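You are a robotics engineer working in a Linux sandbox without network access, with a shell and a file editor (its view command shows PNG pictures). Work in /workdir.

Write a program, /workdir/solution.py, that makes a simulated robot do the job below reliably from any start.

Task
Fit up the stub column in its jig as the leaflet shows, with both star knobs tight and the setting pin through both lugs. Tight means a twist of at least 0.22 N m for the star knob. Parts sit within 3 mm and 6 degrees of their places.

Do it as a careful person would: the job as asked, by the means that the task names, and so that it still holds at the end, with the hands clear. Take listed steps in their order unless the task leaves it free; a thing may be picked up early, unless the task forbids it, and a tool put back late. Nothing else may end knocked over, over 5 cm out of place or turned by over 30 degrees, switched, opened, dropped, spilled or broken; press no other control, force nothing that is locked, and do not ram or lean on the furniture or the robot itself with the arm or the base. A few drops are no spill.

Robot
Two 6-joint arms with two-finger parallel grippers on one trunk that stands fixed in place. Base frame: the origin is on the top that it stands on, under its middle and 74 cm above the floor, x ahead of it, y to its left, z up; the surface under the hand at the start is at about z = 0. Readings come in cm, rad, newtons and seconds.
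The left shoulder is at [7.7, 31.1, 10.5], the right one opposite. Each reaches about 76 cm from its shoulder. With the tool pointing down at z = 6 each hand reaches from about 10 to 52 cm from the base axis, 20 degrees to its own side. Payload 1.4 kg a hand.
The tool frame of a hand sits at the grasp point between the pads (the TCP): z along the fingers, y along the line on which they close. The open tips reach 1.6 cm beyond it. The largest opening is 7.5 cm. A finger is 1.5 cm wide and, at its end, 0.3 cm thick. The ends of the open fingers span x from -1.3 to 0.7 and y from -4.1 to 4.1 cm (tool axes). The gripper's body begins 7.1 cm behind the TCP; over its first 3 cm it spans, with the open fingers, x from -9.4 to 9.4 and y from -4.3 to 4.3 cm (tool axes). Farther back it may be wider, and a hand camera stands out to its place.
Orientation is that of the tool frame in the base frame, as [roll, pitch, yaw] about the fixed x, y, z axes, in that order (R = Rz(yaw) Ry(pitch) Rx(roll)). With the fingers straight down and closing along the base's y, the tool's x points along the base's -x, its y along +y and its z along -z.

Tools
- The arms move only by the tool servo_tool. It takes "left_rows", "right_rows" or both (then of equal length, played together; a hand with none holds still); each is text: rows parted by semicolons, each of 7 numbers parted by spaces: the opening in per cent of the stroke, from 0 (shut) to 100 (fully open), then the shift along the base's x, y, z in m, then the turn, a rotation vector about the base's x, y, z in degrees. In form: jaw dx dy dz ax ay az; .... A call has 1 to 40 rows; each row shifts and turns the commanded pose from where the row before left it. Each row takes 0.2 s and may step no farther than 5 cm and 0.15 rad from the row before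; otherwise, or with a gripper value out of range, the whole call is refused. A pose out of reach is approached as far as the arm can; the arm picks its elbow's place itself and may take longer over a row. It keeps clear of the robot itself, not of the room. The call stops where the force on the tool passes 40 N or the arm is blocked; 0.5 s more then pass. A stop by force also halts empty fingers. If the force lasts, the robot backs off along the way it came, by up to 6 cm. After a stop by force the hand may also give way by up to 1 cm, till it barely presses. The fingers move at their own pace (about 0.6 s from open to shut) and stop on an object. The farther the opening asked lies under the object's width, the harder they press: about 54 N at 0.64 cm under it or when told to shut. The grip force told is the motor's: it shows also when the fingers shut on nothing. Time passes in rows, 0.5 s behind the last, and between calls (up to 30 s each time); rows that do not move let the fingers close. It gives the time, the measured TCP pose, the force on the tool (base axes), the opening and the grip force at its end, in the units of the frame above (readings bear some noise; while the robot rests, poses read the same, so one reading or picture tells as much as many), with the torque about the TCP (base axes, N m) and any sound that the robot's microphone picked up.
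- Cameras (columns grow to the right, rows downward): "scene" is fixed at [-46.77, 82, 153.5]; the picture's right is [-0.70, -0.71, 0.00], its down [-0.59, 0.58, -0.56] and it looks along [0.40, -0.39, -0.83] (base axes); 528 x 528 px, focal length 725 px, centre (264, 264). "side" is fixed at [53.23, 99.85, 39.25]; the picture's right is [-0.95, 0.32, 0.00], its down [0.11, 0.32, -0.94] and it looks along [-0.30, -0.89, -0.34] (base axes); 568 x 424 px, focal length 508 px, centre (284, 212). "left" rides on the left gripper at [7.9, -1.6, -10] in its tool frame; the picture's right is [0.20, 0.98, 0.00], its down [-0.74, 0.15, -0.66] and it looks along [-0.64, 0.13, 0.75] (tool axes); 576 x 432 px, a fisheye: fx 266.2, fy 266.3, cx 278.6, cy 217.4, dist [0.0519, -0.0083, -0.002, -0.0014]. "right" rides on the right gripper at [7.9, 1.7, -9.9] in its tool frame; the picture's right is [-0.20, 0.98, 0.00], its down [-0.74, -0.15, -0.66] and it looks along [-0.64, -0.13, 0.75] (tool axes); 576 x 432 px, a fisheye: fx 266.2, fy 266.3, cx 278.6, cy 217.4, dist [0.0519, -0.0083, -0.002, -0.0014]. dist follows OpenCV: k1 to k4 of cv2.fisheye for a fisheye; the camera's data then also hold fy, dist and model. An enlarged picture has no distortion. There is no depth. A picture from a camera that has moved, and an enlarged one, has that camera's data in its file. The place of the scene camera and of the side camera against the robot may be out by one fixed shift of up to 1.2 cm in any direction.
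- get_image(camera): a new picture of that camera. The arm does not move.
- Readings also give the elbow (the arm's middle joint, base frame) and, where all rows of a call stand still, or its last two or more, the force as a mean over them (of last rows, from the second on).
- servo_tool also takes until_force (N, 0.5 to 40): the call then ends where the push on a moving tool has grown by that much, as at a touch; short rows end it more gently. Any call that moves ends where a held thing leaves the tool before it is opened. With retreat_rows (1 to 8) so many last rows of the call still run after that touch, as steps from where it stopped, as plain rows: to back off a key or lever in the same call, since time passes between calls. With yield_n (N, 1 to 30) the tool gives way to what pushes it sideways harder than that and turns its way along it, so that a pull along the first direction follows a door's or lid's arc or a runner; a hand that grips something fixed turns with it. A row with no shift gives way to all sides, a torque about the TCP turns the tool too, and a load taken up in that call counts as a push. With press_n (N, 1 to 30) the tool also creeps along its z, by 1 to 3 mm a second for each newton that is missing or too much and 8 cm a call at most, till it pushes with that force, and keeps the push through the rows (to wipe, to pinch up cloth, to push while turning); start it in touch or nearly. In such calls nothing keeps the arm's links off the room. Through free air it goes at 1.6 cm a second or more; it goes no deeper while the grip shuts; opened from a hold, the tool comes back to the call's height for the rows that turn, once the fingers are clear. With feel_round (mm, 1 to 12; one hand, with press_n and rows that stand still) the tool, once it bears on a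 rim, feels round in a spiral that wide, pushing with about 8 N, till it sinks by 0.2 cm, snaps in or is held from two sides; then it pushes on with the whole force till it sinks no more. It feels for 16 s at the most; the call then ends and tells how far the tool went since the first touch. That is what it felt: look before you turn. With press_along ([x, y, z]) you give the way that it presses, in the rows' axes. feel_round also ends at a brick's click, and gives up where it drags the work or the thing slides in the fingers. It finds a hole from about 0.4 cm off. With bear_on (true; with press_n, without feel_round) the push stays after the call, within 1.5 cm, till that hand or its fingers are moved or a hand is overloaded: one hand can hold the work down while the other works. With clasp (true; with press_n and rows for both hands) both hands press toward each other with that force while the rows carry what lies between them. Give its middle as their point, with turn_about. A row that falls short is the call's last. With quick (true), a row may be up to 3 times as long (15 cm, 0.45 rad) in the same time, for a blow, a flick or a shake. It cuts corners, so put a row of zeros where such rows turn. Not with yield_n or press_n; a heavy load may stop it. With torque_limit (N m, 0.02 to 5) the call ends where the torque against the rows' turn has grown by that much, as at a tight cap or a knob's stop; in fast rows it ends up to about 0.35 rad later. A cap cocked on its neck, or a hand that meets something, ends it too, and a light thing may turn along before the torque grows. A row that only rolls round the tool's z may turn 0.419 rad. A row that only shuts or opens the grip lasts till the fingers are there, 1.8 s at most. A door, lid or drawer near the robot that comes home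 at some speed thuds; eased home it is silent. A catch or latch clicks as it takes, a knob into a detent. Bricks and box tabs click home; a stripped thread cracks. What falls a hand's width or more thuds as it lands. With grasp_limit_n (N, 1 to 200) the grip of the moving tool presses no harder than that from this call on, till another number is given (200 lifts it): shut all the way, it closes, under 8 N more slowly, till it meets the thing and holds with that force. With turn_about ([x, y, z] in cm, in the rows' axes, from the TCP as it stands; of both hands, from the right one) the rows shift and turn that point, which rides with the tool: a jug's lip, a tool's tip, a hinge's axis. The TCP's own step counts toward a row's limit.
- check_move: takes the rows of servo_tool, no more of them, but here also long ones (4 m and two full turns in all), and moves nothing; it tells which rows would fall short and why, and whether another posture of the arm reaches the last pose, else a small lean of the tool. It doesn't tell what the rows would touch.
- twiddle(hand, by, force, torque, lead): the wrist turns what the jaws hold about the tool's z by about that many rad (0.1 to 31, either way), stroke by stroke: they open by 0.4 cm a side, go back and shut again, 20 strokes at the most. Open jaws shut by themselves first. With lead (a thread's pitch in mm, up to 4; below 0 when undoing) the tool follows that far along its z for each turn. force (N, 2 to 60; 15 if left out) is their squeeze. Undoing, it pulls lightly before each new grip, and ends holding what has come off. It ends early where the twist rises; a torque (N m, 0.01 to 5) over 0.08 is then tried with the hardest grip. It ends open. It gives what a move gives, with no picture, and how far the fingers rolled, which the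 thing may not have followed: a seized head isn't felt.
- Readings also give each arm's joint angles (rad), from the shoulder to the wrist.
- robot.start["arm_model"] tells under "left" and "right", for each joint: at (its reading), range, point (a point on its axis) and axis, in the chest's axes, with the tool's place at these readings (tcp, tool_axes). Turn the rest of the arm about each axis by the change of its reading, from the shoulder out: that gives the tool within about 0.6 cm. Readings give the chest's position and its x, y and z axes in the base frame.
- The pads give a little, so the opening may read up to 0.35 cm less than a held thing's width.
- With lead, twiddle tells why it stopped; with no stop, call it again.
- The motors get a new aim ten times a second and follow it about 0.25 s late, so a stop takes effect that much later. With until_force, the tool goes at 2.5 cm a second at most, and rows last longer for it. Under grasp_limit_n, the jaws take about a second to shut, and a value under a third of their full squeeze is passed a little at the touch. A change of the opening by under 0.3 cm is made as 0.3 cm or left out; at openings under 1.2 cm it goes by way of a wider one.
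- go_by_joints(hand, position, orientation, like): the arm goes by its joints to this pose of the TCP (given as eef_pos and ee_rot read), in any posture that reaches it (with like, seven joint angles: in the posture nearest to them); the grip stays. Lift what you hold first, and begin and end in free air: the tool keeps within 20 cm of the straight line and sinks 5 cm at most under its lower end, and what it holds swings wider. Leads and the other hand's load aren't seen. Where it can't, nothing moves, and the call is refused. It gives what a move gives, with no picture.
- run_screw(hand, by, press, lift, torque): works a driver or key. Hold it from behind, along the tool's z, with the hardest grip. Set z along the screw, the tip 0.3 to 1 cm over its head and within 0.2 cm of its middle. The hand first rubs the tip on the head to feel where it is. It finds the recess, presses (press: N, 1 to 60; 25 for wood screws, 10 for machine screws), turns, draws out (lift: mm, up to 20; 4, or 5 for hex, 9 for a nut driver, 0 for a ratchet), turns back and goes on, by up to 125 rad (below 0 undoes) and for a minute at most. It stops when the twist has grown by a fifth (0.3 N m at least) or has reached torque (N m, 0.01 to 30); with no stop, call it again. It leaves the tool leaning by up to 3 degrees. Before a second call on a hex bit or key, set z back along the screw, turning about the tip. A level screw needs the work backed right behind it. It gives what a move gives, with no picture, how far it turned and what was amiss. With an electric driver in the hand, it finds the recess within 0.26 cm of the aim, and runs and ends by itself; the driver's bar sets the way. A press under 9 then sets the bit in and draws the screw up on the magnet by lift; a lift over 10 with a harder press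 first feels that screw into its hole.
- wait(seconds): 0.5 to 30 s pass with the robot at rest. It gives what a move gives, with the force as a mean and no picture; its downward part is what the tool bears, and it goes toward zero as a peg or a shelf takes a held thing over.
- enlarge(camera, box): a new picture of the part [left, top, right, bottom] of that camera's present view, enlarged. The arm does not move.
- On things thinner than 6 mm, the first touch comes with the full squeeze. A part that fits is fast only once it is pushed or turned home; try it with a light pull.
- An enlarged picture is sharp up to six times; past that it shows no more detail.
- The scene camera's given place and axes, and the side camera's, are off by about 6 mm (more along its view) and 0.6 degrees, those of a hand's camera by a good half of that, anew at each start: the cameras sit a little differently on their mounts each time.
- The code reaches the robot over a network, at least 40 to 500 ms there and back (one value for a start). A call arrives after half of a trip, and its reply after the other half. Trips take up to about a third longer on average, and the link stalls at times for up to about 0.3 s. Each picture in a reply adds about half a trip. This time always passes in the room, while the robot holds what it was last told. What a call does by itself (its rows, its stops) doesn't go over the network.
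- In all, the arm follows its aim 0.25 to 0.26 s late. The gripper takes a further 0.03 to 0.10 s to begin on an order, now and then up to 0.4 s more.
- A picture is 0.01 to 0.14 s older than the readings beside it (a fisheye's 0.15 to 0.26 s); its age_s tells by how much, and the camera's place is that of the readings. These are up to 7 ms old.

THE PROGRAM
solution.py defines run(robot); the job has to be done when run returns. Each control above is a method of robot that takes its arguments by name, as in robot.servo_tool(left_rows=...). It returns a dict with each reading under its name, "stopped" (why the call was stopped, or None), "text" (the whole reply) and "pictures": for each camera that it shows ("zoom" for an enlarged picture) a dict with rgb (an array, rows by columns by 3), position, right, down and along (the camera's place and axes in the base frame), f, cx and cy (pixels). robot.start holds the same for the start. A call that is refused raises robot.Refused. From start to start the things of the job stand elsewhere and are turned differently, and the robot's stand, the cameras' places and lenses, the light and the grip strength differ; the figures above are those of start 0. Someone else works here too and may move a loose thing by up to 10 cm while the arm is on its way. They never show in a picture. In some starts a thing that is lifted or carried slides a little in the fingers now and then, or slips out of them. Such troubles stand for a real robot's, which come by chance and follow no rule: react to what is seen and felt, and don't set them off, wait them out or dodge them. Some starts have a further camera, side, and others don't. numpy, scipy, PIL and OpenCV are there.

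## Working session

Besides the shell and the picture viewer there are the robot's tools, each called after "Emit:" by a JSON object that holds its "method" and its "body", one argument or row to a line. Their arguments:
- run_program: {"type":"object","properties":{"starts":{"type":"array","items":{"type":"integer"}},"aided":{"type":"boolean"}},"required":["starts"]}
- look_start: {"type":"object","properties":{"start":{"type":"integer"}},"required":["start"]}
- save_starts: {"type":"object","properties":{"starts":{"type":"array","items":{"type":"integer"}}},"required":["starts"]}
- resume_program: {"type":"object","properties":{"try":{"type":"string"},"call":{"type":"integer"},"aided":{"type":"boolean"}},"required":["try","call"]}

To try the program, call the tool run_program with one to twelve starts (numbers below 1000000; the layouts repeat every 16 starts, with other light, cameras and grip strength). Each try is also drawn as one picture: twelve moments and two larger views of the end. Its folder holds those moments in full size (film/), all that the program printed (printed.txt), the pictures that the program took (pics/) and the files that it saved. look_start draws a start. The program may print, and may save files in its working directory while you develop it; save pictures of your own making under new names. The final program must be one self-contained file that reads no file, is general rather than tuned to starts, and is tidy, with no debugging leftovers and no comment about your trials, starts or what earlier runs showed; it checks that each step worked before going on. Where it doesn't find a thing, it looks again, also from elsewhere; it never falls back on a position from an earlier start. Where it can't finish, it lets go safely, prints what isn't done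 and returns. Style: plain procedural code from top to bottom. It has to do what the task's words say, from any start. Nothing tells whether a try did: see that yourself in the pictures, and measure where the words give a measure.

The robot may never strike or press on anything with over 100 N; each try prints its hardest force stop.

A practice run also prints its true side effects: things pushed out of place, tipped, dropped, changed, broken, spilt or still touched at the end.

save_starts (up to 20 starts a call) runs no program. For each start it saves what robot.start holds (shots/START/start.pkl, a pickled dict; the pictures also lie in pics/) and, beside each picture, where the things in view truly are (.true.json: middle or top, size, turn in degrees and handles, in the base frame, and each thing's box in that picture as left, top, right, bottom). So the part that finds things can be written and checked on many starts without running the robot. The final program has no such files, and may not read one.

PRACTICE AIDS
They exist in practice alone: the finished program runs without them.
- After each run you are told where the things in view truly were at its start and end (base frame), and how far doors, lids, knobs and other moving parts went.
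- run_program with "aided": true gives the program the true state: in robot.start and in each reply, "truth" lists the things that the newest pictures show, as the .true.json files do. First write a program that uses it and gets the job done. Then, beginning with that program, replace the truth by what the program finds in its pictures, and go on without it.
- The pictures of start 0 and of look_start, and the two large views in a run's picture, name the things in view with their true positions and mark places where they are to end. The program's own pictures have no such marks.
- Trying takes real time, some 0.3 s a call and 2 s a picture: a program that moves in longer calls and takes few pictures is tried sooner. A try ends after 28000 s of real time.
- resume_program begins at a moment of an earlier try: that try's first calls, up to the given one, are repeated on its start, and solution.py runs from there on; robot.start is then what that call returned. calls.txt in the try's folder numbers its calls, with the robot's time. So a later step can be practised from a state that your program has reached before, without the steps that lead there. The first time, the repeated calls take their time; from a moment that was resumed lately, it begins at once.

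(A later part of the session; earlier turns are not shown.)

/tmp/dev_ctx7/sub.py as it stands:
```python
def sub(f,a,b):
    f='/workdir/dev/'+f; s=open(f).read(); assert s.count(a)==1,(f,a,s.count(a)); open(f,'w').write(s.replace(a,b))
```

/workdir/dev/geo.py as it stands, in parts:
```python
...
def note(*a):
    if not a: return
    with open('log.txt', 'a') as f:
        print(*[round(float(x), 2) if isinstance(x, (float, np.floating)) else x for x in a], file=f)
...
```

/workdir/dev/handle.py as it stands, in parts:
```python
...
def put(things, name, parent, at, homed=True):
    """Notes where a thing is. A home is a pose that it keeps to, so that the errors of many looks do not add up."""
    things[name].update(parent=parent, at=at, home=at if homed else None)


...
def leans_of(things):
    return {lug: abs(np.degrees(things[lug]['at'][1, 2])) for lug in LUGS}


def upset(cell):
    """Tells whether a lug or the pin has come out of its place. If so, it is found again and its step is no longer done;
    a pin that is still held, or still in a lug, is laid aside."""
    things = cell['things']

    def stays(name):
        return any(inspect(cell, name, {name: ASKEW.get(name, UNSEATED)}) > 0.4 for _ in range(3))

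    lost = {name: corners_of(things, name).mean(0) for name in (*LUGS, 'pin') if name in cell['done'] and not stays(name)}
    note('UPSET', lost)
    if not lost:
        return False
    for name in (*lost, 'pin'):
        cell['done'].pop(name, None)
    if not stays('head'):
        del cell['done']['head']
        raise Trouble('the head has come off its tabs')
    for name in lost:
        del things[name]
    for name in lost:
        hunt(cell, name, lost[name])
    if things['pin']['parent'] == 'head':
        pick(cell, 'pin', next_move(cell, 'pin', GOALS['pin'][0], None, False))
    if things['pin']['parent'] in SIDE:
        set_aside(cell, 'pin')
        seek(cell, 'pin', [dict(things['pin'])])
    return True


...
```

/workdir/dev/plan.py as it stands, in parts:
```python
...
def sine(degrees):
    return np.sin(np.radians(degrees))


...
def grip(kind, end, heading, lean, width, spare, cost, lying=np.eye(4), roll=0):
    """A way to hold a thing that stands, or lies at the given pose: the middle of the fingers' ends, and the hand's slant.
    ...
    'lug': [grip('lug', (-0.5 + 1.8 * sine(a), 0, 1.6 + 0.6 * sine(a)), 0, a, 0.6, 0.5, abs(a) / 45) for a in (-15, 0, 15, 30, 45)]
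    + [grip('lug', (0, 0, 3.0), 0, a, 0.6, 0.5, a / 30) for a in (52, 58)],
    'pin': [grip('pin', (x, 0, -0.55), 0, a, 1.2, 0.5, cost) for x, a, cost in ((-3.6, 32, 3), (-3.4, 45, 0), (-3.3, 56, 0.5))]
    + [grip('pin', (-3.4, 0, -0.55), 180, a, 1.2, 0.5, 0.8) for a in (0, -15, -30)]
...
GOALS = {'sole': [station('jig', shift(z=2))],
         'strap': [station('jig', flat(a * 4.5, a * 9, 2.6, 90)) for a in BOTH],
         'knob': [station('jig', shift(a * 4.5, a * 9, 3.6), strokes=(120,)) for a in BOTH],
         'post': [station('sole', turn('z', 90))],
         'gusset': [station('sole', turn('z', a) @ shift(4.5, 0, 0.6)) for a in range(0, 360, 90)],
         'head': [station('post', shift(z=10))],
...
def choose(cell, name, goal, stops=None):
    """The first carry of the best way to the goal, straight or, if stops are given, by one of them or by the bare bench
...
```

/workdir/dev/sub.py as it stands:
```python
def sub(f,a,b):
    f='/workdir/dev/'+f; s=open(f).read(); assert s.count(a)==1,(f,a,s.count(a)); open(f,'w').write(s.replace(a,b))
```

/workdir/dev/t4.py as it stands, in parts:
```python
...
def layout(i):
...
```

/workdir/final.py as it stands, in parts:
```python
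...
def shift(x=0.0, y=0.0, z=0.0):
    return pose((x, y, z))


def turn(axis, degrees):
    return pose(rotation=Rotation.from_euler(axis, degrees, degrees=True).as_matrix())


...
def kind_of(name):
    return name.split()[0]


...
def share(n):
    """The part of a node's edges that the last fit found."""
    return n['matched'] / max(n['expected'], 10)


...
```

Emit:
{"method": "resume_program", "body": {
  "try": "045_start421",
  "call": 1359
}}

```text
start 421: the program ran to its end; ended at 2684 s after 269 calls; force stops 0; side effects: col pin is still touched; picture: runs/048_start421/film.png
truly, at the start (base frame, cm): sole plate middle [18.2, 41.6, 2.3], turned -85.0 degrees; slotted head plate middle [31.2, 42.7, 2.3], turned -85.0 degrees; square post middle [45.0, 20.8, 5.3], turned -70.0 degrees; stiffener gusset middle [29.7, -9.3, 4.7], turned 179.0 degrees; stiffener gusset middle [29.6, -14.2, 4.7], turned 179.0 degrees; stiffener gusset middle [29.5, -19.2, 4.7], turned 179.0 degrees; stiffener gusset middle [29.4, -24.2, 4.7], turned 179.0 degrees; fork lug middle [38.2, -9.4, 3.9], turned 179.0 degrees; fork lug middle [38.0, -14.4, 3.9], turned 179.0 degrees; setting pin middle [37.9, -22.4, 3.4], turned -91.0 degrees; clamp strap middle [47.2, 37.3, 0.5], turned 76.0 degrees; clamp strap middle [54.9, 45.5, 0.5], turned 70.0 degrees; star knob middle [19.7, -15.2, 1.2], turned -88.0 degrees; star knob middle [46.0, -10.9, 1.2], turned 132.0 degrees; gusset holder middle [33.7, -16.8, 1.6], turned -91.0 degrees; plate rest middle [23.4, 42.1, 1.0], turned -85.0 degrees
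truly, at the end (base frame, cm): sole plate middle [32.0, 15.0, 2.3], turned 90.0 degrees; slotted head plate middle [32.1, 15.1, 12.3], turned 90.0 degrees; square post middle [32.0, 15.1, 7.3], turned -90.0 degrees; stiffener gusset middle [32.0, 19.5, 5.3], turned 91.0 degrees; stiffener gusset middle [27.6, 15.0, 5.3], turned -180.0 degrees; stiffener gusset middle [32.1, 10.6, 5.3], turned -90.0 degrees; stiffener gusset middle [36.5, 15.0, 5.3], turned 1.0 degrees; fork lug middle [32.1, 15.1, 14.1], turned -90.0 degrees; fork lug middle [34.2, 15.2, 14.6], turned -90.0 degrees; setting pin middle [28.7, -43.3, 21.5], turned -119.0 degrees; clamp strap middle [36.4, 24.0, 3.1], turned 90.0 degrees; clamp strap middle [27.6, 6.0, 3.1], turned -90.0 degrees; star knob middle [36.5, 24.0, 4.8], turned 32.0 degrees; star knob middle [27.5, 6.0, 4.8], turned -148.0 degrees; gusset holder middle [33.7, -16.8, 1.6], turned -91.0 degrees; plate rest middle [23.4, 42.1, 1.0], turned -85.0 degrees
FAIL KeyError('pin')
```

```bash
cd /workdir; grep -vE "slide|^look|moved (jig|head|pin)" runs/048_start421/log.txt | cut -c1-170 | tail -60
```

```text
  pin [-5.97  0.02  0.08 -0.31 -0.49 -0.36] [0.12 0.02 0.1 ]
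  pin [-5.4  -0.1  -0.07 -0.16  0.38  0.63] [ 0.68 -0.06 -0.11]
  pin [-5.01  0.    0.01  0.5  -0.55  0.16] [1.07 0.03 0.03]
  pin [-4.52  0.07  0.25  0.32 -0.16 -0.83] [1.55 0.02 0.24]
  pin [-3.98  0.    0.12  0.2   0.5   0.98] [2.09 0.09 0.06]
  pin [-3.76 -0.04  0.05 -0.17  1.12  1.05] [ 2.31  0.05 -0.06]
AGAIN right head 0.34 0.72 -14.29 83.24
  pin [-3.58 -0.08 -0.22 -0.23 -0.85  0.57] [ 2.49 -0.03 -0.17]
TROUBLE the pin does not go straight through the lugs None 
== checkpoint trouble 0 call 1603 time 2639.3 MB 247
AGAIN lug 1 lug 1 0.14 0.48 -86.12 27.88
   moved lug 1 [ 0.07 -0.06  0.23 34.31  0.03  0.06]
AGAIN lug 2 lug 2 0.25 0.59 -50.51 72.33
   moved lug 2 [-0.03 -0.05  0.08 15.54 -0.43 -0.46]
UPSET {}
LEANS {'lug 1': np.float64(32.32063717816711), 'lug 2': np.float64(15.37811013798836)}
TOUCH lug 1 left 42 2.24
Traceback (most recent call last):
  File "/workdir/dev/handle.py", line 1065, in bring
    deliver(cell, name, plan)
    ~~~~~~~^^^^^^^^^^^^^^^^^^
  File "/workdir/dev/handle.py", line 1040, in deliver
    thread_pin(cell, name, plan)
    ~~~~~~~~~~^^^^^^^^^^^^^^^^^^
  File "/workdir/dev/handle.py", line 843, in thread_pin
    raise Trouble('the pin does not go straight through the lugs')
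arm.Trouble: the pin does not go straight through the lugs

During handling of the above exception, another exception occurred:

Traceback (most recent call last):
  File "solution.py", line 28, in run
    fit_up(cell)
    ~~~~~~^^^^^^
  File "/workdir/dev/handle.py", line 1104, in fit_up
    if not bring(cell, name, goal, stops):
           ~~~~~^^^^^^^^^^^^^^^^^^^^^^^^^
  File "/workdir/dev/handle.py", line 1077, in bring
    if name == 'pin' and not lugs_ready(cell):
                             ~~~~~~~~~~^^^^^^
  File "/workdir/dev/handle.py", line 942, in lugs_ready
    right_lug(cell, max(leans, key=leans.get))
    ~~~~~~~~~^^^^^^^^^^^^^^^^^^^^^^^^^^^^^^^^^
  File "/workdir/dev/handle.py", line 862, in right_lug
    hand, g, way = touch(cell, name, station('head', shift(y=top - np.clip(top, -0.8, 0.8)) @ upright), PINCHES, ALIKE['lug'])
                   ~~~~~^^^^^^^^^^^^^^^^^^^^^^^^^^^^^^^^^^^^^^^^^^^^^^^^^^^^^^^^^^^^^^^^^^^^^^^^^^^^^^^^^^^^^^^^^^^^^^^^^^^^^^
  File "/workdir/dev/handle.py", line 854, in touch
    reach_for(cell, name, *holds[k], ways[k], ASKEW, place)
    ~~~~~~~~~^^^^^^^^^^^^^^^^^^^^^^^^^^^^^^^^^^^^^^^^^^^^^^
  File "/workdir/dev/handle.py", line 476, in reach_for
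    seen(True)
    ~~~~^^^^^^
  File "/workdir/dev/handle.py", line 468, in seen
    found = look(cell, hand, name, corners_of(things, name), unsure, rough)
  File "/workdir/dev/handle.py", line 143, in look
    if name != anchor and scene[name]['expected'] > 40 and share(scene[name]) < 0.66:
                          ~~~~~^^^^^^
KeyError: 'pin'

== checkpoint fail call 1628 time 2683.3 MB 247
```

```bash
cd /workdir; grep -vE "slide|moved (jig|head|pin)" runs/048_start421/log.txt | cut -c1-170 | sed -n 8,75p
```

```text
upset False
PICK pin right lean 45 cost 2.89 t 2348.2
   swings [-0.03  0.11 -0.03]
look 5 pin holr=0.46/783 pinn=0.80/224 hand [-0.01 -0.   -0.02  0.12 -0.36 -0.  ]
  miss 2.49 0.82
look 6 pin holr=0.48/779 pinn=0.78/214 hand [-0.    0.03 -0.04  0.05  0.02  0.01]
  miss 0.16 0.34
  miss 2.78 0.34
look 7 pin holr=0.53/567 pinn=0.78/237 hand [ 0.01  0.01  0.02 -0.01 -0.11 -0.  ]
  miss 0.15 0.18
  shut 1.13
look 8 pin holr=0.57/513 pinn=0.81/157 hand [ 0.   -0.01 -0.02 -0.06  0.04 -0.01]
  gripped [ 0.08  0.02 -0.03  0.29 -0.2   0.89]
look 9 pin pinn=0.82/120 hand [0. 0. 0. 0. 0. 0.]
look 10 head jigg=0.68/256 head=0.66/65 pinn=0.66/21 hand [-0.2   0.08  0.15  0.07 -0.29  0.23]
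look 11 pin pinn=0.79/124 hand [0. 0. 0. 0. 0. 0.]
look 12 jig jigg=0.72/195 pinn=0.69/21 hand [-0.38  0.06  0.14  0.09 -0.7   0.08]
AGAIN lug 1 lug 1 0.24 0.81 -58.95 161.75
look 13 lug 1 jigg=0.70/163 lug1=0.81/391 pinn=0.78/16 hand [ 0.01  0.   -0.02 -0.06 -0.   -0.01]
   moved lug 1 [ 0.03 -0.06  0.29 29.31  0.14 -0.09]
look 14 jig jigg=0.78/102 pinn=0.59/20 hand [-0.41  0.02  0.3   0.   -0.67  0.21]
AGAIN lug 2 lug 2 0.51 0.53 32.15 35.38
look 15 lug 2 jigg=0.80/81 lug2=0.51/289 pinn=0.55/16 hand [-0.01  0.03 -0.05 -0.06 -0.12 -0.  ]
   moved lug 2 [ 0.02 -0.03  0.02 -0.47  0.29 -0.42]
UPSET {}
LEANS {'lug 1': np.float64(28.042662988382045), 'lug 2': np.float64(0.5426956664451553)}
   swings [-0.05  0.04 -0.08]
look 16 jig jigg=0.87/67 pinn=0.65/20 hand [-0.21 -0.05  0.14 -0.1  -0.55 -0.  ]
look 17 lug 1 jigg=0.87/51 lug1=0.86/283 pinn=0.69/16 hand [-0.   -0.03 -0.02  0.02 -0.04 -0.01]
   moved lug 1 [ 0.    0.02 -0.02 -0.56 -0.09  0.14]
look 18 jig jigg=0.90/55 pinn=0.63/21 hand [-0.41 -0.05  0.19  0.11 -0.51  0.34]
look 19 lug 2 jigg=0.89/45 lug2=0.73/240 pinn=0.70/16 hand [-0.02 -0.02 -0.07 -0.01 -0.13  0.06]
   moved lug 2 [ 0.03 -0.02  0.02 -1.34 -0.01 -0.36]
UPSET {}
LEANS {'lug 1': np.float64(27.551942674446323), 'lug 2': np.float64(1.3718389224102454)}
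look 20 jig jigg=0.81/144 hand [-0.13 -0.01 -0.07  0.13 -0.2   0.03]
look 21 lug 1 jigg=0.81/146 lug1=0.81/405 hand [ 0.04 -0.04 -0.01  0.07  0.1   0.05]
   moved lug 1 [-0.01 -0.06 -0.    0.3  -0.01 -0.01]
look 22 jig jigg=0.80/194 hand [-0.12 -0.04 -0.04  0.13 -0.23  0.07]
AGAIN lug 2 lug 2 0.58 0.59 64.92 61.97
look 23 lug 2 jigg=0.79/165 lug2=0.58/351 hand [-0.03 -0.02 -0.03  0.03 -0.09 -0.05]
   moved lug 2 [ 0.05 -0.01  0.03 -0.4  -0.39  0.45]
UPSET {}
LEANS {'lug 1': np.float64(27.81470140298933), 'lug 2': np.float64(0.4133970225225899)}
look 24 jig jigg=0.77/212 hand [-0.13 -0.05 -0.05  0.02 -0.24 -0.2 ]
look 25 lug 1 jigg=0.75/181 lug1=0.80/386 hand [-0.02  0.01 -0.02 -0.03 -0.09  0.02]
   moved lug 1 [ 0.01  0.05  0.01 -0.34 -0.06  0.46]
look 26 jig jigg=0.73/158 hand [-0.12 -0.11 -0.07  0.09 -0.29 -0.04]
AGAIN lug 2 lug 2 0.57 0.59 48.27 54.21
look 27 lug 2 jigg=0.71/138 lug2=0.57/292 hand [ 0.   -0.01 -0.04  0.11 -0.02 -0.02]
   moved lug 2 [-0.01 -0.02  0.01 -0.62  0.14 -0.2 ]
UPSET {}
LEANS {'lug 1': np.float64(27.513463621328732), 'lug 2': np.float64(0.683036078316816)}
look 28 head jigg=0.68/234 head=0.68/71 pinn=0.70/21 hand [ 0.04  0.04  0.16 -0.01 -0.31 -0.14]
look 29 pin pinn=0.85/125 hand [0. 0. 0. 0. 0. 0.]
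== checkpoint carried pin call 1496 time 2516.2 MB 216
  pin [-8.52  0.18  1.23  0.66 -0.69 -1.1 ] [-2.41  0.09  1.29]
look 30 head jigg=0.69/208 head=0.60/181 pinn=0.83/132 hand [-0.17  0.06 -0.05 -0.06 -0.02  0.3 ]
  lined 0.3 1.52 [-7.52  0.14 -0.07 -0.17 -1.22  0.89]
look 31 head jigg=0.68/205 head=0.60/201 pinn=0.82/130 hand [ 0.07 -0.05  0.03  0.07 -0.03 -0.04]
  lined 0.23 1.52 [-7.26 -0.18  0.09 -0.63  1.32 -0.42]
look 32 head jigg=0.69/204 head=0.60/195 pinn=0.83/130 hand [ 0.11 -0.02 -0.06 -0.12 -0.09 -0.17]
  lined 0.16 0.61 [-7.14  0.02 -0.07  0.05 -0.58 -0.18]
look 33 head jigg=0.71/210 head=0.63/171 pinn=0.81/134 hand [-0.19  0.04  0.03  0.17  0.06  0.21]
  lined 0.33 1.13 [-7.59  0.07 -0.03 -0.09 -0.57  0.97]
  pin [-7.59  0.07 -0.03 -0.09 -0.57  0.97] [-1.52  0.17 -0.  ]
look 34 head jigg=0.69/207 head=0.59/193 pinn=0.82/132 hand [-0.04 -0.02  0.03 -0.02 -0.02  0.  ]
  pin [-7.26 -0.1   0.1  -0.28  1.51 -1.02] [-1.19 -0.18 -0.01]
```

```bash
cd /workdir/dev; python - <<'E'
from sub import sub
sub('plan.py',"""    + [grip('lug', (0, 0, 3.0), 0, a, 0.6, 0.5, a / 30) for a in (52, 58)],""",
"""    + [grip('lug', (0, 0, 3.0), 0, a, 0.6, 0.5, a / 30) for a in (52, 58)]
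    + [grip('lug', (0, -0.3 + 0.9 * sine(a), 2.3), 90, a, 4.4, 0.7, 12) for a in (-20, 0, 20, 40)],""")
sub('handle.py',"if name != anchor and scene[name]['expected'] > 40 and share(scene[name]) < 0.66:","if name != anchor and name in near and scene[name]['expected'] > 40 and share(scene[name]) < 0.66:")
sub('handle.py','''    note('UPSET', lost)
    if not lost:
        return False
    for name in (*lost, 'pin'):
        cell['done'].pop(name, None)
''','''    tipped = [lug for lug, lean in leans_of(things).items() if lean > 14 and 'pin' not in cell['done']]
    note('UPSET', lost, tipped)
    if not lost and not tipped:
        return False
    for name in (*lost, *tipped, 'pin'):
        cell['done'].pop(name, None)
    for name in tipped:
        put(things, name, 'head', things[name]['at'])
''')
E
cat > t9.py <<'E'
from t4 import *
for i in map(int,sys.argv[1:]):
    cell=layout(i); T=cell['things']; out=[]
    for kind,goals in GOALS.items():
        if kind=='lug':
            for n,g in zip(('lug 1','lug 2'),goals):
                p=choose(cell,n,g); out.append(f"{p['hand'][0]}{p['grip']['lean']}/{p['grip']['width']}({p['cost']:.0f})" if p else 'none')
        if kind!='pin':
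            for n,g in zip([n for n in T if kind_of(n)==kind],goals): T[n].update(parent=g['parent'],at=g['at'])
    for n,g in zip(('lug 1','lug 2'),GOALS['lug']):
        for a in (-28,28):
            T[n]['at']=g['at']@shift(z=.28)@turn('x',a); p=choose(cell,n,g); T[n]['at']=g['at']
            out.append(f"{p['hand'][0]}{p['grip']['lean']}/{p['grip']['width']}({p['cost']:.0f})" if p else 'none')
    print(i,*out,flush=True)
E
OPENBLAS_NUM_THREADS=1 python t9.py 0 1 2 3 4 5 6 7 11 12 13
```

```text
0 r45/0.6(3) r45/0.6(3) none r58/0.6(4) r45/0.6(3) none
1 r30/0.6(2) r30/0.6(2) none l58/0.6(5) l30/0.6(3) none
2 r58/0.6(9) r52/0.6(4) none l40/4.4(14) r52/0.6(4) none
3 r58/0.6(6) r58/0.6(4) none l40/4.4(14) r58/0.6(4) none
4 r30/0.6(2) r30/0.6(2) none r45/0.6(4) r30/0.6(3) none
5 r45/0.6(3) r45/0.6(3) none r58/0.6(4) r45/0.6(3) none
6 r30/0.6(3) r30/0.6(5) none r52/0.6(4) r30/0.6(3) none
7 r30/0.6(3) r30/0.6(2) none r58/0.6(5) r30/0.6(3) none
11 l20/4.4(13) r58/0.6(4) none l40/4.4(14) r58/0.6(4) none
12 r30/0.6(2) r30/0.6(2) none l52/0.6(4) l30/0.6(3) none
13 r45/0.6(4) r45/0.6(4) none r45/0.6(3) r52/0.6(4) none
```

```bash
cd /workdir/dev; python - <<'E'
from sub import sub
sub('plan.py',"""[grip('lug', (0, -0.3 + 0.9 * sine(a), 2.3), 90, a, 4.4, 0.7, 12) for a in (-20, 0, 20, 40)],""",
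"""[grip('lug', (0, -0.3 + 0.9 * sine(a), 2.8), 90, a, 4.4, 0.7, 20) for a in (0, 20, 40, 55, 68)],""")
E
OPENBLAS_NUM_THREADS=1 python t9.py 0 1 2 3 4 5 6 7 11 12 13
```

```text
0 r45/0.6(3) r45/0.6(3) none r58/0.6(4) r45/0.6(3) l68/4.4(22)
1 r30/0.6(2) r30/0.6(2) none l58/0.6(5) l30/0.6(3) r68/4.4(22)
2 r58/0.6(9) r52/0.6(4) none l55/4.4(22) r52/0.6(4) l68/4.4(22)
3 r58/0.6(6) r58/0.6(4) none l55/4.4(22) r58/0.6(4) l68/4.4(22)
4 r30/0.6(2) r30/0.6(2) none r45/0.6(4) r30/0.6(3) l68/4.4(23)
5 r45/0.6(3) r45/0.6(3) none r58/0.6(4) r45/0.6(3) l68/4.4(22)
6 r30/0.6(3) r30/0.6(5) none r52/0.6(4) r30/0.6(3) l68/4.4(22)
7 r30/0.6(3) r30/0.6(2) none r58/0.6(5) r30/0.6(3) l68/4.4(22)
11 l20/4.4(21) r58/0.6(4) none l55/4.4(22) r58/0.6(4) l68/4.4(22)
12 r30/0.6(2) r30/0.6(2) none l52/0.6(4) l30/0.6(3) r68/4.4(22)
13 r45/0.6(4) r45/0.6(4) none r45/0.6(3) r52/0.6(4) l68/4.4(22)
```

```bash
cd /workdir; cp dev/pins.py solution.py
```

```text
(no output)
```

Emit:
{"method": "resume_program", "body": {
  "try": "045_start421",
  "call": 1359
}}

```text
start 421: the program ran to its end; ended at 3376 s after 728 calls; force stops 0; side effects: none; picture: runs/049_start421/film.png
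truly, at the start (base frame, cm): sole plate middle [18.2, 41.6, 2.3], turned -85.0 degrees; slotted head plate middle [31.2, 42.7, 2.3], turned -85.0 degrees; square post middle [45.0, 20.8, 5.3], turned -70.0 degrees; stiffener gusset middle [29.7, -9.3, 4.7], turned 179.0 degrees; stiffener gusset middle [29.6, -14.2, 4.7], turned 179.0 degrees; stiffener gusset middle [29.5, -19.2, 4.7], turned 179.0 degrees; stiffener gusset middle [29.4, -24.2, 4.7], turned 179.0 degrees; fork lug middle [38.2, -9.4, 3.9], turned 179.0 degrees; fork lug middle [38.0, -14.4, 3.9], turned 179.0 degrees; setting pin middle [37.9, -22.4, 3.4], turned -91.0 degrees; clamp strap middle [47.2, 37.3, 0.5], turned 76.0 degrees; clamp strap middle [54.9, 45.5, 0.5], turned 70.0 degrees; star knob middle [19.7, -15.2, 1.2], turned -88.0 degrees; star knob middle [46.0, -10.9, 1.2], turned 132.0 degrees; gusset holder middle [33.7, -16.8, 1.6], turned -91.0 degrees; plate rest middle [23.4, 42.1, 1.0], turned -85.0 degrees
truly, at the end (base frame, cm): sole plate middle [32.0, 15.0, 2.3], turned 90.0 degrees; slotted head plate middle [32.0, 15.1, 12.3], turned 90.0 degrees; square post middle [32.1, 15.0, 7.3], turned -90.0 degrees; stiffener gusset middle [32.0, 19.5, 5.3], turned 91.0 degrees; stiffener gusset middle [27.6, 15.0, 5.3], turned -180.0 degrees; stiffener gusset middle [32.1, 10.6, 5.3], turned -90.0 degrees; stiffener gusset middle [36.5, 15.0, 5.3], turned 1.0 degrees; fork lug middle [30.8, 15.1, 14.5], turned -90.0 degrees; fork lug middle [53.5, 16.2, 0.3], turned 175.0 degrees; setting pin middle [31.7, 15.2, 14.9], turned -180.0 degrees; clamp strap middle [36.4, 24.0, 3.1], turned 90.0 degrees; clamp strap middle [27.6, 6.0, 3.1], turned -90.0 degrees; star knob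 middle [36.5, 24.0, 4.8], turned 32.0 degrees; star knob middle [27.5, 6.0, 4.8], turned -148.0 degrees; plate rest middle [23.4, 42.1, 1.0], turned -85.0 degrees; gusset holder middle [33.7, -16.8, 1.6], turned -91.0 degrees
FAIL Trouble('no hand can take the lug 2 from where it is to its place')
```

```bash
cd /workdir; grep -E "TROUBLE|UPSET|SLID|PICK|DONE|TRUE|RECOGNISE|MEET|DRAG|TOUCH|IN PLACE|LEANS|seat|gripped|shut|Error" runs/049_start421/log.txt | cut -c1-170
```

```text
UPSET {} []
PICK pin right lean 45 cost 2.89 t 2348.3
  shut 1.13
  gripped [ 0.07  0.02 -0.15  0.25  0.14  0.95]
UPSET {} ['lug 1']
PICK lug 1 left lean 68 cost 21.92 t 2537.4
  shut 4.32
  gripped [-0.04 -0.01 -0.06  0.2  -0.8  -0.51]
  seat 0 [ 0.25  0.27  0.52  0.93 -0.71 -0.13] [-0.9, 0.9, 2.6]
  seat seen [ 0.02  0.19  0.01  1.35 -0.26 -0.35]
IN PLACE lug 1 0.74 [ 0.05 -0.09  0.   -1.43 -0.52 -0.  ]
DONE lug 1 t 2629.4
UPSET {} []
LEANS {'lug 1': np.float64(0.09261285725263022), 'lug 2': np.float64(0.7815673033477452)}
PICK pin left lean 0 cost 9.24 t 2652.7
  shut 1.13
  gripped [ 0.12 -0.    0.06 -0.06 -0.9   0.68]
IN PLACE pin 0.52 [ -0.52   0.04  -0.18   1.08 -12.23   4.41]
IN PLACE pin 0.26 [ -0.52   0.04  -0.18   1.08 -12.23   4.41]
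TROUBLE the pin is not in its place None 
RECOGNISE 64 pin 0 [34.95 15.05 12.01] [0.62, 0.61, 0.58, 0.57] 0.62 149.0 [[ 0.18 -0.75  0.64]
RECOGNISE 65 pin 1 [35.39 14.92 14.  ] [0.55, 0.59, 0.58, 0.42, 0.15, 0.12, 0.09, 0.43] 0.59 204.0 [[ 0.25 -0.61  0.75]
UPSET {} []
LEANS {'lug 1': np.float64(0.09554976209348529), 'lug 2': np.float64(10.846720067165252)}
UPSET {} []
LEANS {'lug 1': np.float64(0.11040281058476607), 'lug 2': np.float64(9.91207152502713)}
UPSET {} []
LEANS {'lug 1': np.float64(0.17334490074408848), 'lug 2': np.float64(9.139246689636755)}
UPSET {} []
LEANS {'lug 1': np.float64(0.03727441408795813), 'lug 2': np.float64(9.681198366087838)}
PICK pin left lean 45 cost 2.42 t 2981.4
  shut 1.13
  gripped [ 0.02 -0.02 -0.07 -0.02  0.23  0.13]
IN PLACE pin 0.75 [-0.02  0.    0.06 -1.33  1.55 -0.22]
DONE pin t 3093.9
TRUE 0.79 {'lug 1': np.float64(0.07167183840703309), 'lug 2': np.float64(0.03027137895900318)} [0.06 1.73 3.17]
TOUCH pin right 42 1.22
TRUE 0.22 {'lug 1': np.float64(10.590162034305862), 'lug 2': np.float64(0.03027137895900318)} [0.   0.89 3.2 ]
UPSET {'pin': array([30.5 , 15.07, 15.2 ])} []
RECOGNISE 128 pin 0 [30.5  15.07 12.6 ] [0.54, 0.52, 0.51, 0.44] 0.54 78.0 [[ 0.24  0.13  0.96]
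RECOGNISE 129 pin 1 [31.89 15.18 14.  ] [0.35, 0.54, 0.51, 0.22, 0.14, 0.21, 0.22, 0.34] 0.54 96.0 [[ 0.38 -0.34  0.86]
UPSET {} ['lug 2']
```

```bash
cd /workdir; awk '/PICK pin left lean 0/{p=1} p' runs/049_start421/log.txt | grep -vE "slide|moved (jig|head)|swings" | cut -c1-150 | awk '/RECOGNISE 64/{exit} {print}' | tail -42; echo ......;  awk '/PICK pin left lean 45/{p=1} p' runs/049_start421/log.txt | grep -vE "slide|moved (jig|head)|swings" | cut -c1-150 | awk '/RECOGNISE 128/{exit} {print}' | tail -72 | grep -v "moved pin"
```

```text
   moved pin [ 0.01  0.    0.   -0.01  0.06  0.04]
  pin [-5.86  0.01 -0.04 -0.04  0.2   0.06] [ 0.24  0.04 -0.07]
look 51 head jigg=0.79/322 head=0.77/272 pinn=0.86/150 hand [ 0.04 -0.02 -0.05 -0.02  0.39 -0.1 ]
   moved pin [ 0.02  0.    0.03  0.01 -0.19  0.02]
  pin [-5.49 -0.02 -0.06  0.17 -1.2   0.36] [0.46 0.02 0.03]
look 52 head jigg=0.81/304 head=0.77/262 pinn=0.83/149 hand [ 0.01 -0.01  0.02 -0.07 -0.02 -0.06]
   moved pin [-0.    0.    0.   -0.01  0.06  0.09]
  pin [-4.83 -0.    0.02  0.29  0.08 -0.38] [ 1.13 -0.03  0.  ]
look 53 head jigg=0.81/292 head=0.79/254 pinn=0.80/150 hand [ 0.03  0.08  0.   -0.07 -0.11  0.13]
   moved pin [-0.    0.   -0.01 -0.02  0.12  0.06]
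  pin [-4.39 -0.05 -0.01  0.29  0.53 -0.21] [ 1.56 -0.06 -0.06]
look 54 head jigg=0.82/285 head=0.82/262 pinn=0.78/150 hand [ 0.02  0.04  0.01  0.09 -0.27  0.08]
   moved pin [0.   0.   0.   0.01 0.07 0.03]
  pin [-4.23 -0.05  0.01  0.36  0.78 -0.29] [ 1.73 -0.07 -0.06]
look 55 head jigg=0.80/274 head=0.77/308 pinn=0.77/142 hand [-0.04  0.07  0.03 -0.1  -0.02  0.14]
   moved pin [-0.03 -0.01 -0.07  0.03  0.62 -0.3 ]
  pin [-3.17 -0.09 -0.05  0.18  1.07 -0.  ] [ 2.78 -0.08 -0.14]
look 56 head jigg=0.81/267 head=0.77/298 pinn=0.81/128 hand [-0.01 -0.03 -0.03  0.06  0.   -0.06]
   moved pin [-0.02 -0.01 -0.03 -0.01  0.29 -0.1 ]
  pin [-2.89 -0.1  -0.08 -0.66  0.79  0.  ] [ 3.07 -0.09 -0.16]
look 57 head jigg=0.79/256 head=0.79/293 pinn=0.81/118 hand [ 0.03  0.03 -0.01  0.03 -0.08 -0.04]
   moved pin [ 0.01  0.   -0.   -0.01  0.13  0.01]
  pin [-2.58 -0.09 -0.08 -0.58  1.02 -0.11] [ 3.37 -0.09 -0.17]
look 58 head jigg=0.80/233 head=0.78/310 pinn=0.82/130 hand [ 0.06 -0.02 -0.   -0.03 -0.19  0.09]
   moved pin [ 0.04  0.02  0.08  0.07 -0.22  0.07]
  pin [-2.42 -0.05 -0.    0.37  1.45 -1.01] [ 3.54 -0.12 -0.13]
AGAIN pin pin 0.16 0.52 -40.78 10.98
look 59 pin jigg=0.78/310 pinn=0.52/93 hand [-0.11 -0.14  0.04 -0.04  0.15 -0.3 ]
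   moved pin [ -0.52   0.04  -0.18   1.08 -12.23   4.41]
IN PLACE pin 0.52 [ -0.52   0.04  -0.18   1.08 -12.23   4.41]
look 60 jig jigg=0.81/246 hand [-0.01 -0.09  0.17 -0.15 -0.33 -0.25]
AGAIN pin pin 0.26 0.27 -21.41 -19.89
look 61 pin jigg=0.79/314 pinn=0.26/150 hand [-0.02 -0.01  0.04 -0.03 -0.12 -0.08]
IN PLACE pin 0.26 [ -0.52   0.04  -0.18   1.08 -12.23   4.41]
TROUBLE the pin is not in its place None 
== checkpoint trouble 0 call 1718 time 2832.4 MB 217
look 62 jig jigg=0.76/187 hand [-0.11 -0.14  0.17 -0.04 -0.14 -0.1 ]
AGAIN pin pin 0.17 0.2 -42.55 -37.5
look 63 pin jigg=0.71/226 pinn=0.20/187 hand [-0.11  0.   -0.02  0.   -0.22 -0.15]
  spot [36.  11.8  1.2] 1.42
  spot [28.8 11.8  1.2] 1.14
  spot [42.4 13.4  1.2] 0.35
......
  pin [-2.39 -0.02  0.03 -0.14 -0.03 -0.39] [ 3.69 -0.09  0.02]
look 104 head jigg=0.78/130 head=0.70/205 pinn=0.83/89 hand [ 0.02  0.01  0.01 -0.03  0.09  0.  ]
  pin [-1.86  0.04  0.07 -0.42 -0.63  0.53] [4.22 0.04 0.11]
look 105 pin jigg=0.80/145 pinn=0.75/129 hand [ 0.05  0.07 -0.    0.08 -0.17  0.25]
IN PLACE pin 0.75 [-0.02  0.    0.06 -1.33  1.55 -0.22]
DONE pin t 3093.9
== checkpoint pin call 1920 time 3093.9 MB 244
look 106 jig jigg=0.84/259 hand [-0.26  0.01  0.11 -0.15 -0.9  -0.33]
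AGAIN lug 2 lug 2 0.14 0.07 -49.84 -55.75
look 107 pin jigg=0.79/391 lug1=0.73/219 lug2=0.14/189 pinn=0.79/172 hand [ 0.03  0.02  0.01 -0.07  0.07  0.07]
TRUE 0.79 {'lug 1': np.float64(0.07167183840703309), 'lug 2': np.float64(0.03027137895900318)} [0.06 1.73 3.17]
TOUCH pin right 42 1.22
AGAIN lug 2 lug 2 0.17 0.2 -47.75 -33.55
look 108 pin jigg=0.92/101 lug1=0.80/241 lug2=0.20/169 pinn=0.88/152 hand [-0.22 -0.05  0.21 -0.05 -0.52 -0.11]
  miss 2.85 0.52
AGAIN lug 2 lug 2 0.07 0.06 -62.72 -50.74
look 109 pin jigg=0.91/111 lug1=0.75/252 lug2=0.06/150 pinn=0.89/134 hand [ 0.04  0.13 -0.04 -0.1  -0.03  0.01]
  miss 0.22 0.47
  miss 1.81 0.47
AGAIN lug 2 lug 2 0.13 0.12 -37.14 -39.58
look 110 pin jigg=0.88/98 lug1=0.79/235 lug2=0.13/137 pinn=0.82/119 hand [ 0.18 -0.1   0.    0.07  0.04 -0.11]
  miss 0.19 0.38
AGAIN lug 2 lug 2 0.15 0.15 -36.11 -35.57
look 111 pin jigg=0.89/95 lug1=0.78/233 lug2=0.15/142 pinn=0.82/118 hand [ 0.02  0.   -0.01 -0.06  0.01 -0.08]
  miss 0.06 0.34
  finger [-0.38  0.08  0.96 -0.01 -0.   -0.  ]
AGAIN lug 2 lug 2 0.08 0.07 -58.16 -56.93
look 112 pin jigg=0.93/96 lug1=0.76/262 lug2=0.08/183 pinn=0.87/141 hand [-0.03  0.02 -0.   -0.1  -0.02  0.02]
  push 0.8 0.21 1.53 1.11 {'lug 1': np.float64(0.17649095317070218), 'lug 2': np.float64(0.03027137895900318)}
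  finger [ 0.05 -0.04  1.53  0.01 -0.   -0.  ]
AGAIN pin pin 0.08 0.21 -38.61 -20.71
AGAIN lug 1 lug 1 0.31 0.76 -24.22 84.38
AGAIN lug 2 lug 2 0.12 0.05 -50.91 -41.47
look 113 pin jigg=0.92/88 lug1=0.76/235 lug2=0.05/117 pinn=0.25/120 hand [-0.01 -0.   -0.02  0.23 -0.04 -0.02]
  push 0.8 0.64 0.89 1.15 {'lug 1': np.float64(10.684947518191196), 'lug 2': np.float64(0.03027137895900318)}
look 114 jig jigg=0.83/134 hand [-0.14  0.04 -0.03  0.38 -0.24  0.27]
AGAIN pin pin 0.17 0.18 -38.12 -35.66
AGAIN lug 2 lug 2 0.08 0.07 -71.36 -43.86
look 115 pin jigg=0.74/207 lug1=0.68/239 lug2=0.07/134 pinn=0.22/184 hand [ 0.03 -0.    0.    0.02  0.09 -0.02]
TRUE 0.22 {'lug 1': np.float64(10.590162034305862), 'lug 2': np.float64(0.03027137895900318)} [0.   0.89 3.2 ]
look 116 jig jigg=0.71/256 hand [-0.15 -0.04 -0.08 -0.03 -0.27 -0.15]
AGAIN lug 1 lug 1 0.42 0.72 6.03 122.53
look 117 lug 1 jigg=0.72/214 lug1=0.72/380 hand [ 0.01 -0.01  0.02 -0.09 -0.01  0.06]
   moved lug 1 [ 0.02  0.07  0.1  10.8  -0.05 -0.14]
look 118 jig jigg=0.75/207 hand [-0.07  0.02 -0.04  0.1  -0.36  0.13]
AGAIN lug 2 lug 2 0.06 0.87 -82.91 31.15
look 119 lug 2 jigg=0.75/173 lug2=0.87/66 hand [-0.03 -0.02 -0.02  0.05 -0.12  0.03]
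   moved lug 2 [ -0.05   0.02   0.   -34.76  -0.28   0.08]
look 120 jig jigg=0.83/123 hand [-0.16  0.03 -0.13  0.32 -0.26  0.37]
AGAIN pin pin 0.13 0.18 -41.72 -34.75
look 121 pin jigg=0.83/266 pinn=0.18/156 hand [ 0.04 -0.04  0.03  0.16  0.15 -0.07]
look 122 jig jigg=0.85/98 hand [-0.19 -0.05  0.    0.64 -0.2  -0.07]
AGAIN pin pin 0.13 0.11 -42.79 -46.13
look 123 pin jigg=0.77/238 pinn=0.13/159 hand [ 0.06 -0.03 -0.03  0.03  0.14  0.04]
look 124 jig jigg=0.82/136 hand [-0.18 -0.09  0.02  0.44 -0.11 -0.  ]
AGAIN pin pin 0.16 0.19 -37.12 -34.38
look 125 pin jigg=0.77/238 pinn=0.16/156 hand [ 0.07  0.04  0.01 -0.06  0.17 -0.01]
UPSET {'pin': array([30.5 , 15.07, 15.2 ])} []
look 126 jig jigg=0.79/92 hand [-0.16 -0.15 -0.12  0.13 -0.21 -0.22]
look 127 head jigg=0.79/137 head=0.79/275 hand [-0.   -0.    0.01 -0.03  0.11  0.07]
  spot [28.  17.4  1.2] 1.81
  spot [38.8 17.   1.2] 0.77
  spot [33.2 13.4  1.2] 0.25
```

```bash
cd /workdir; for f in runs/04[3-7]*/log.txt; do grep -B4 "^TRUE" $f | grep "^look.* pin jigg.*lug1" | sed -E 's/.*lug1=([0-9.]+)\/([0-9]+) lug2=([0-9.]+)\/([0-9]+).*/\1\/\2,\3\/\4/' | tr '\n' ' '; echo " $f" | cut -c7-19; done; echo; for f in runs/04[3-7]*/log.txt; do grep -B8 "IN PLACE pin" $f | grep "^  pin" | tail -1 | cut -c1-80; done
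```

```text
0.68/201,0.80/189 0.74/201,0.69/190 0.73/217,0.70/218 043_start305/
0.62/198,0.74/197 0.70/189,0.67/203 043_start307/
0.75/167,0.74/182 0.77/210,0.79/229 043_start308/
0.72/221,0.80/201 0.69/191,0.71/144 043_start310/
0.75/214,0.74/234 0.71/206,0.75/205 043_start311/
0.75/172,0.75/128 0.66/169,0.77/166 043_start315/
0.68/197,0.71/184 0.72/208,0.69/205 043_start317/
0.72/193,0.73/188 0.62/206,0.73/201 0.56/194,0.66/196 043_start334/
0.76/216,0.73/133 0.75/154,0.66/172 0.73/198,0.65/194 044_start400/
0.65/212,0.77/198 0.81/196,0.76/166 0.72/195,0.74/179 0.81/201,0.69/189 044_start402/
0.78/185,0.75/192 0.79/212,0.67/215 0.73/171,0.64/182 044_start404/
0.77/147,0.70/197 0.70/196,0.77/198 044_start408/
0.67/155,0.66/169 0.72/157,0.68/192 0.74/223,0.61/237 044_start409/
0.76/182,0.63/255 0.71/211,0.66/197 044_start410/
0.69/202,0.74/176 0.72/202,0.69/220 0.72/210,0.65/211 044_start412/
0.72/185,0.76/182 0.65/236,0.74/171 0.72/214,0.75/207 044_start415/
0.71/209,0.77/191 0.68/203,0.76/202 0.70/137,0.74/188 045_start417/
045_start419/
045_start421/
0.73/236,0.80/206 0.76/185,0.76/200 045_start422/
0.75/178,0.73/135 0.71/203,0.71/193 045_start423/
0.73/208,0.65/217 0.71/223,0.68/183 0.70/211,0.74/197 045_start427/
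0.67/186,0.71/168 0.77/130,0.67/173 0.70/163,0.64/177 045_start429/
0.68/203,0.73/180 0.70/205,0.69/202 0.65/212,0.76/179 045_start430/
0.66/223,0.75/218 0.60/201,0.72/195 0.67/188,0.79/188 046_start419/
0.81/187,0.80/225 0.75/216,0.81/214 0.80/193,0.80/206 047_start421/

  pin -1.9 [-1.82  0.05  0.06  0.2   0.3   0.4 ] [-1.55 -0.02  0.01]
  pin -1.9 [-1.78  0.04 -0.03  0.36 -0.47 -0.28] [-1.62  0.01 -0.01]
  pin -1.9 [-1.85  0.09 -0.02  0.01  0.82  0.07] [-1.57  0.02  0.02]
  pin -1.9 [-1.94  0.07 -0.03 -0.14  0.61  0.2 ] [-1.57  0.01  0.01]
  pin -1.9 [-1.98  0.09 -0.02  0.03 -0.05  0.08] [-1.58  0.03  0.03]
  pin -1.9 [-1.95 -0.02 -0.05  0.03 -0.32 -0.02] [-1.6   0.03 -0.04]
  pin -1.9 [-1.77 -0.02  0.03  0.37  0.25  0.  ] [-1.57 -0.02  0.  ]
  pin -1.9 [-2.05  0.11  0.04  0.14  0.09  0.27] [-1.59  0.03 -0.  ]
  pin -1.9 [-1.93  0.03  0.11 -0.03 -0.09 -0.09] [-1.57 -0.01  0.  ]
  pin -1.9 [-1.95 -0.02  0.06 -0.22 -0.38 -0.12] [-1.6   0.04 -0.  ]
  pin -1.9 [-1.88  0.01  0.02 -0.25  0.21  0.2 ] [-1.61  0.02  0.02]
  pin -1.9 [-1.9   0.03  0.11  0.37  0.29 -0.17] [-1.56  0.02  0.01]
  pin -1.9 [-1.87  0.02  0.1  -0.38 -0.9   0.77] [-1.59  0.06  0.01]
  pin -1.9 [-1.79  0.11  0.01  0.19 -0.08  0.09] [-1.57  0.03 -0.  ]
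  pin -1.9 [-1.85  0.08  0.07 -0.23 -0.21 -0.19] [-1.58  0.03  0.01]
  pin -1.9 [-1.83  0.02  0.06 -0.09  0.17  0.14] [-1.57  0.06  0.01]
  pin -1.9 [-1.88 -0.07  0.08  0.5  -0.79 -0.25] [-1.57 -0.02  0.01]
  pin -1.9 [-1.89 -0.14  0.13 -0.31 -1.22  0.12] [-1.59 -0.02  0.05]
  pin -1.9 [-1.82  0.1  -0.03 -0.13  0.5   0.23] [-1.57  0.02  0.02]
  pin -1.9 [-1.69  0.1  -0.03 -0.37  0.47  0.04] [-1.56  0.02  0.02]
  pin -1.9 [-1.84 -0.01  0.1   0.13 -0.05  0.06] [-1.62 -0.02  0.  ]
  pin -1.9 [-1.93  0.02  0.05 -0.22 -0.03 -0.28] [-1.57  0.05  0.  ]
  pin -1.9 [-1.98  0.02  0.13  0.36  0.21 -0.01] [-1.56 -0.03  0.02]
  pin [-1.92 -0.02  0.16  0.09 -0.45  0.22] [ 4.17 -0.01  0.19]
  pin [-1.78  0.03 -0.01  0.23 -0.18 -0.28] [ 4.29 -0.04  0.01]
```

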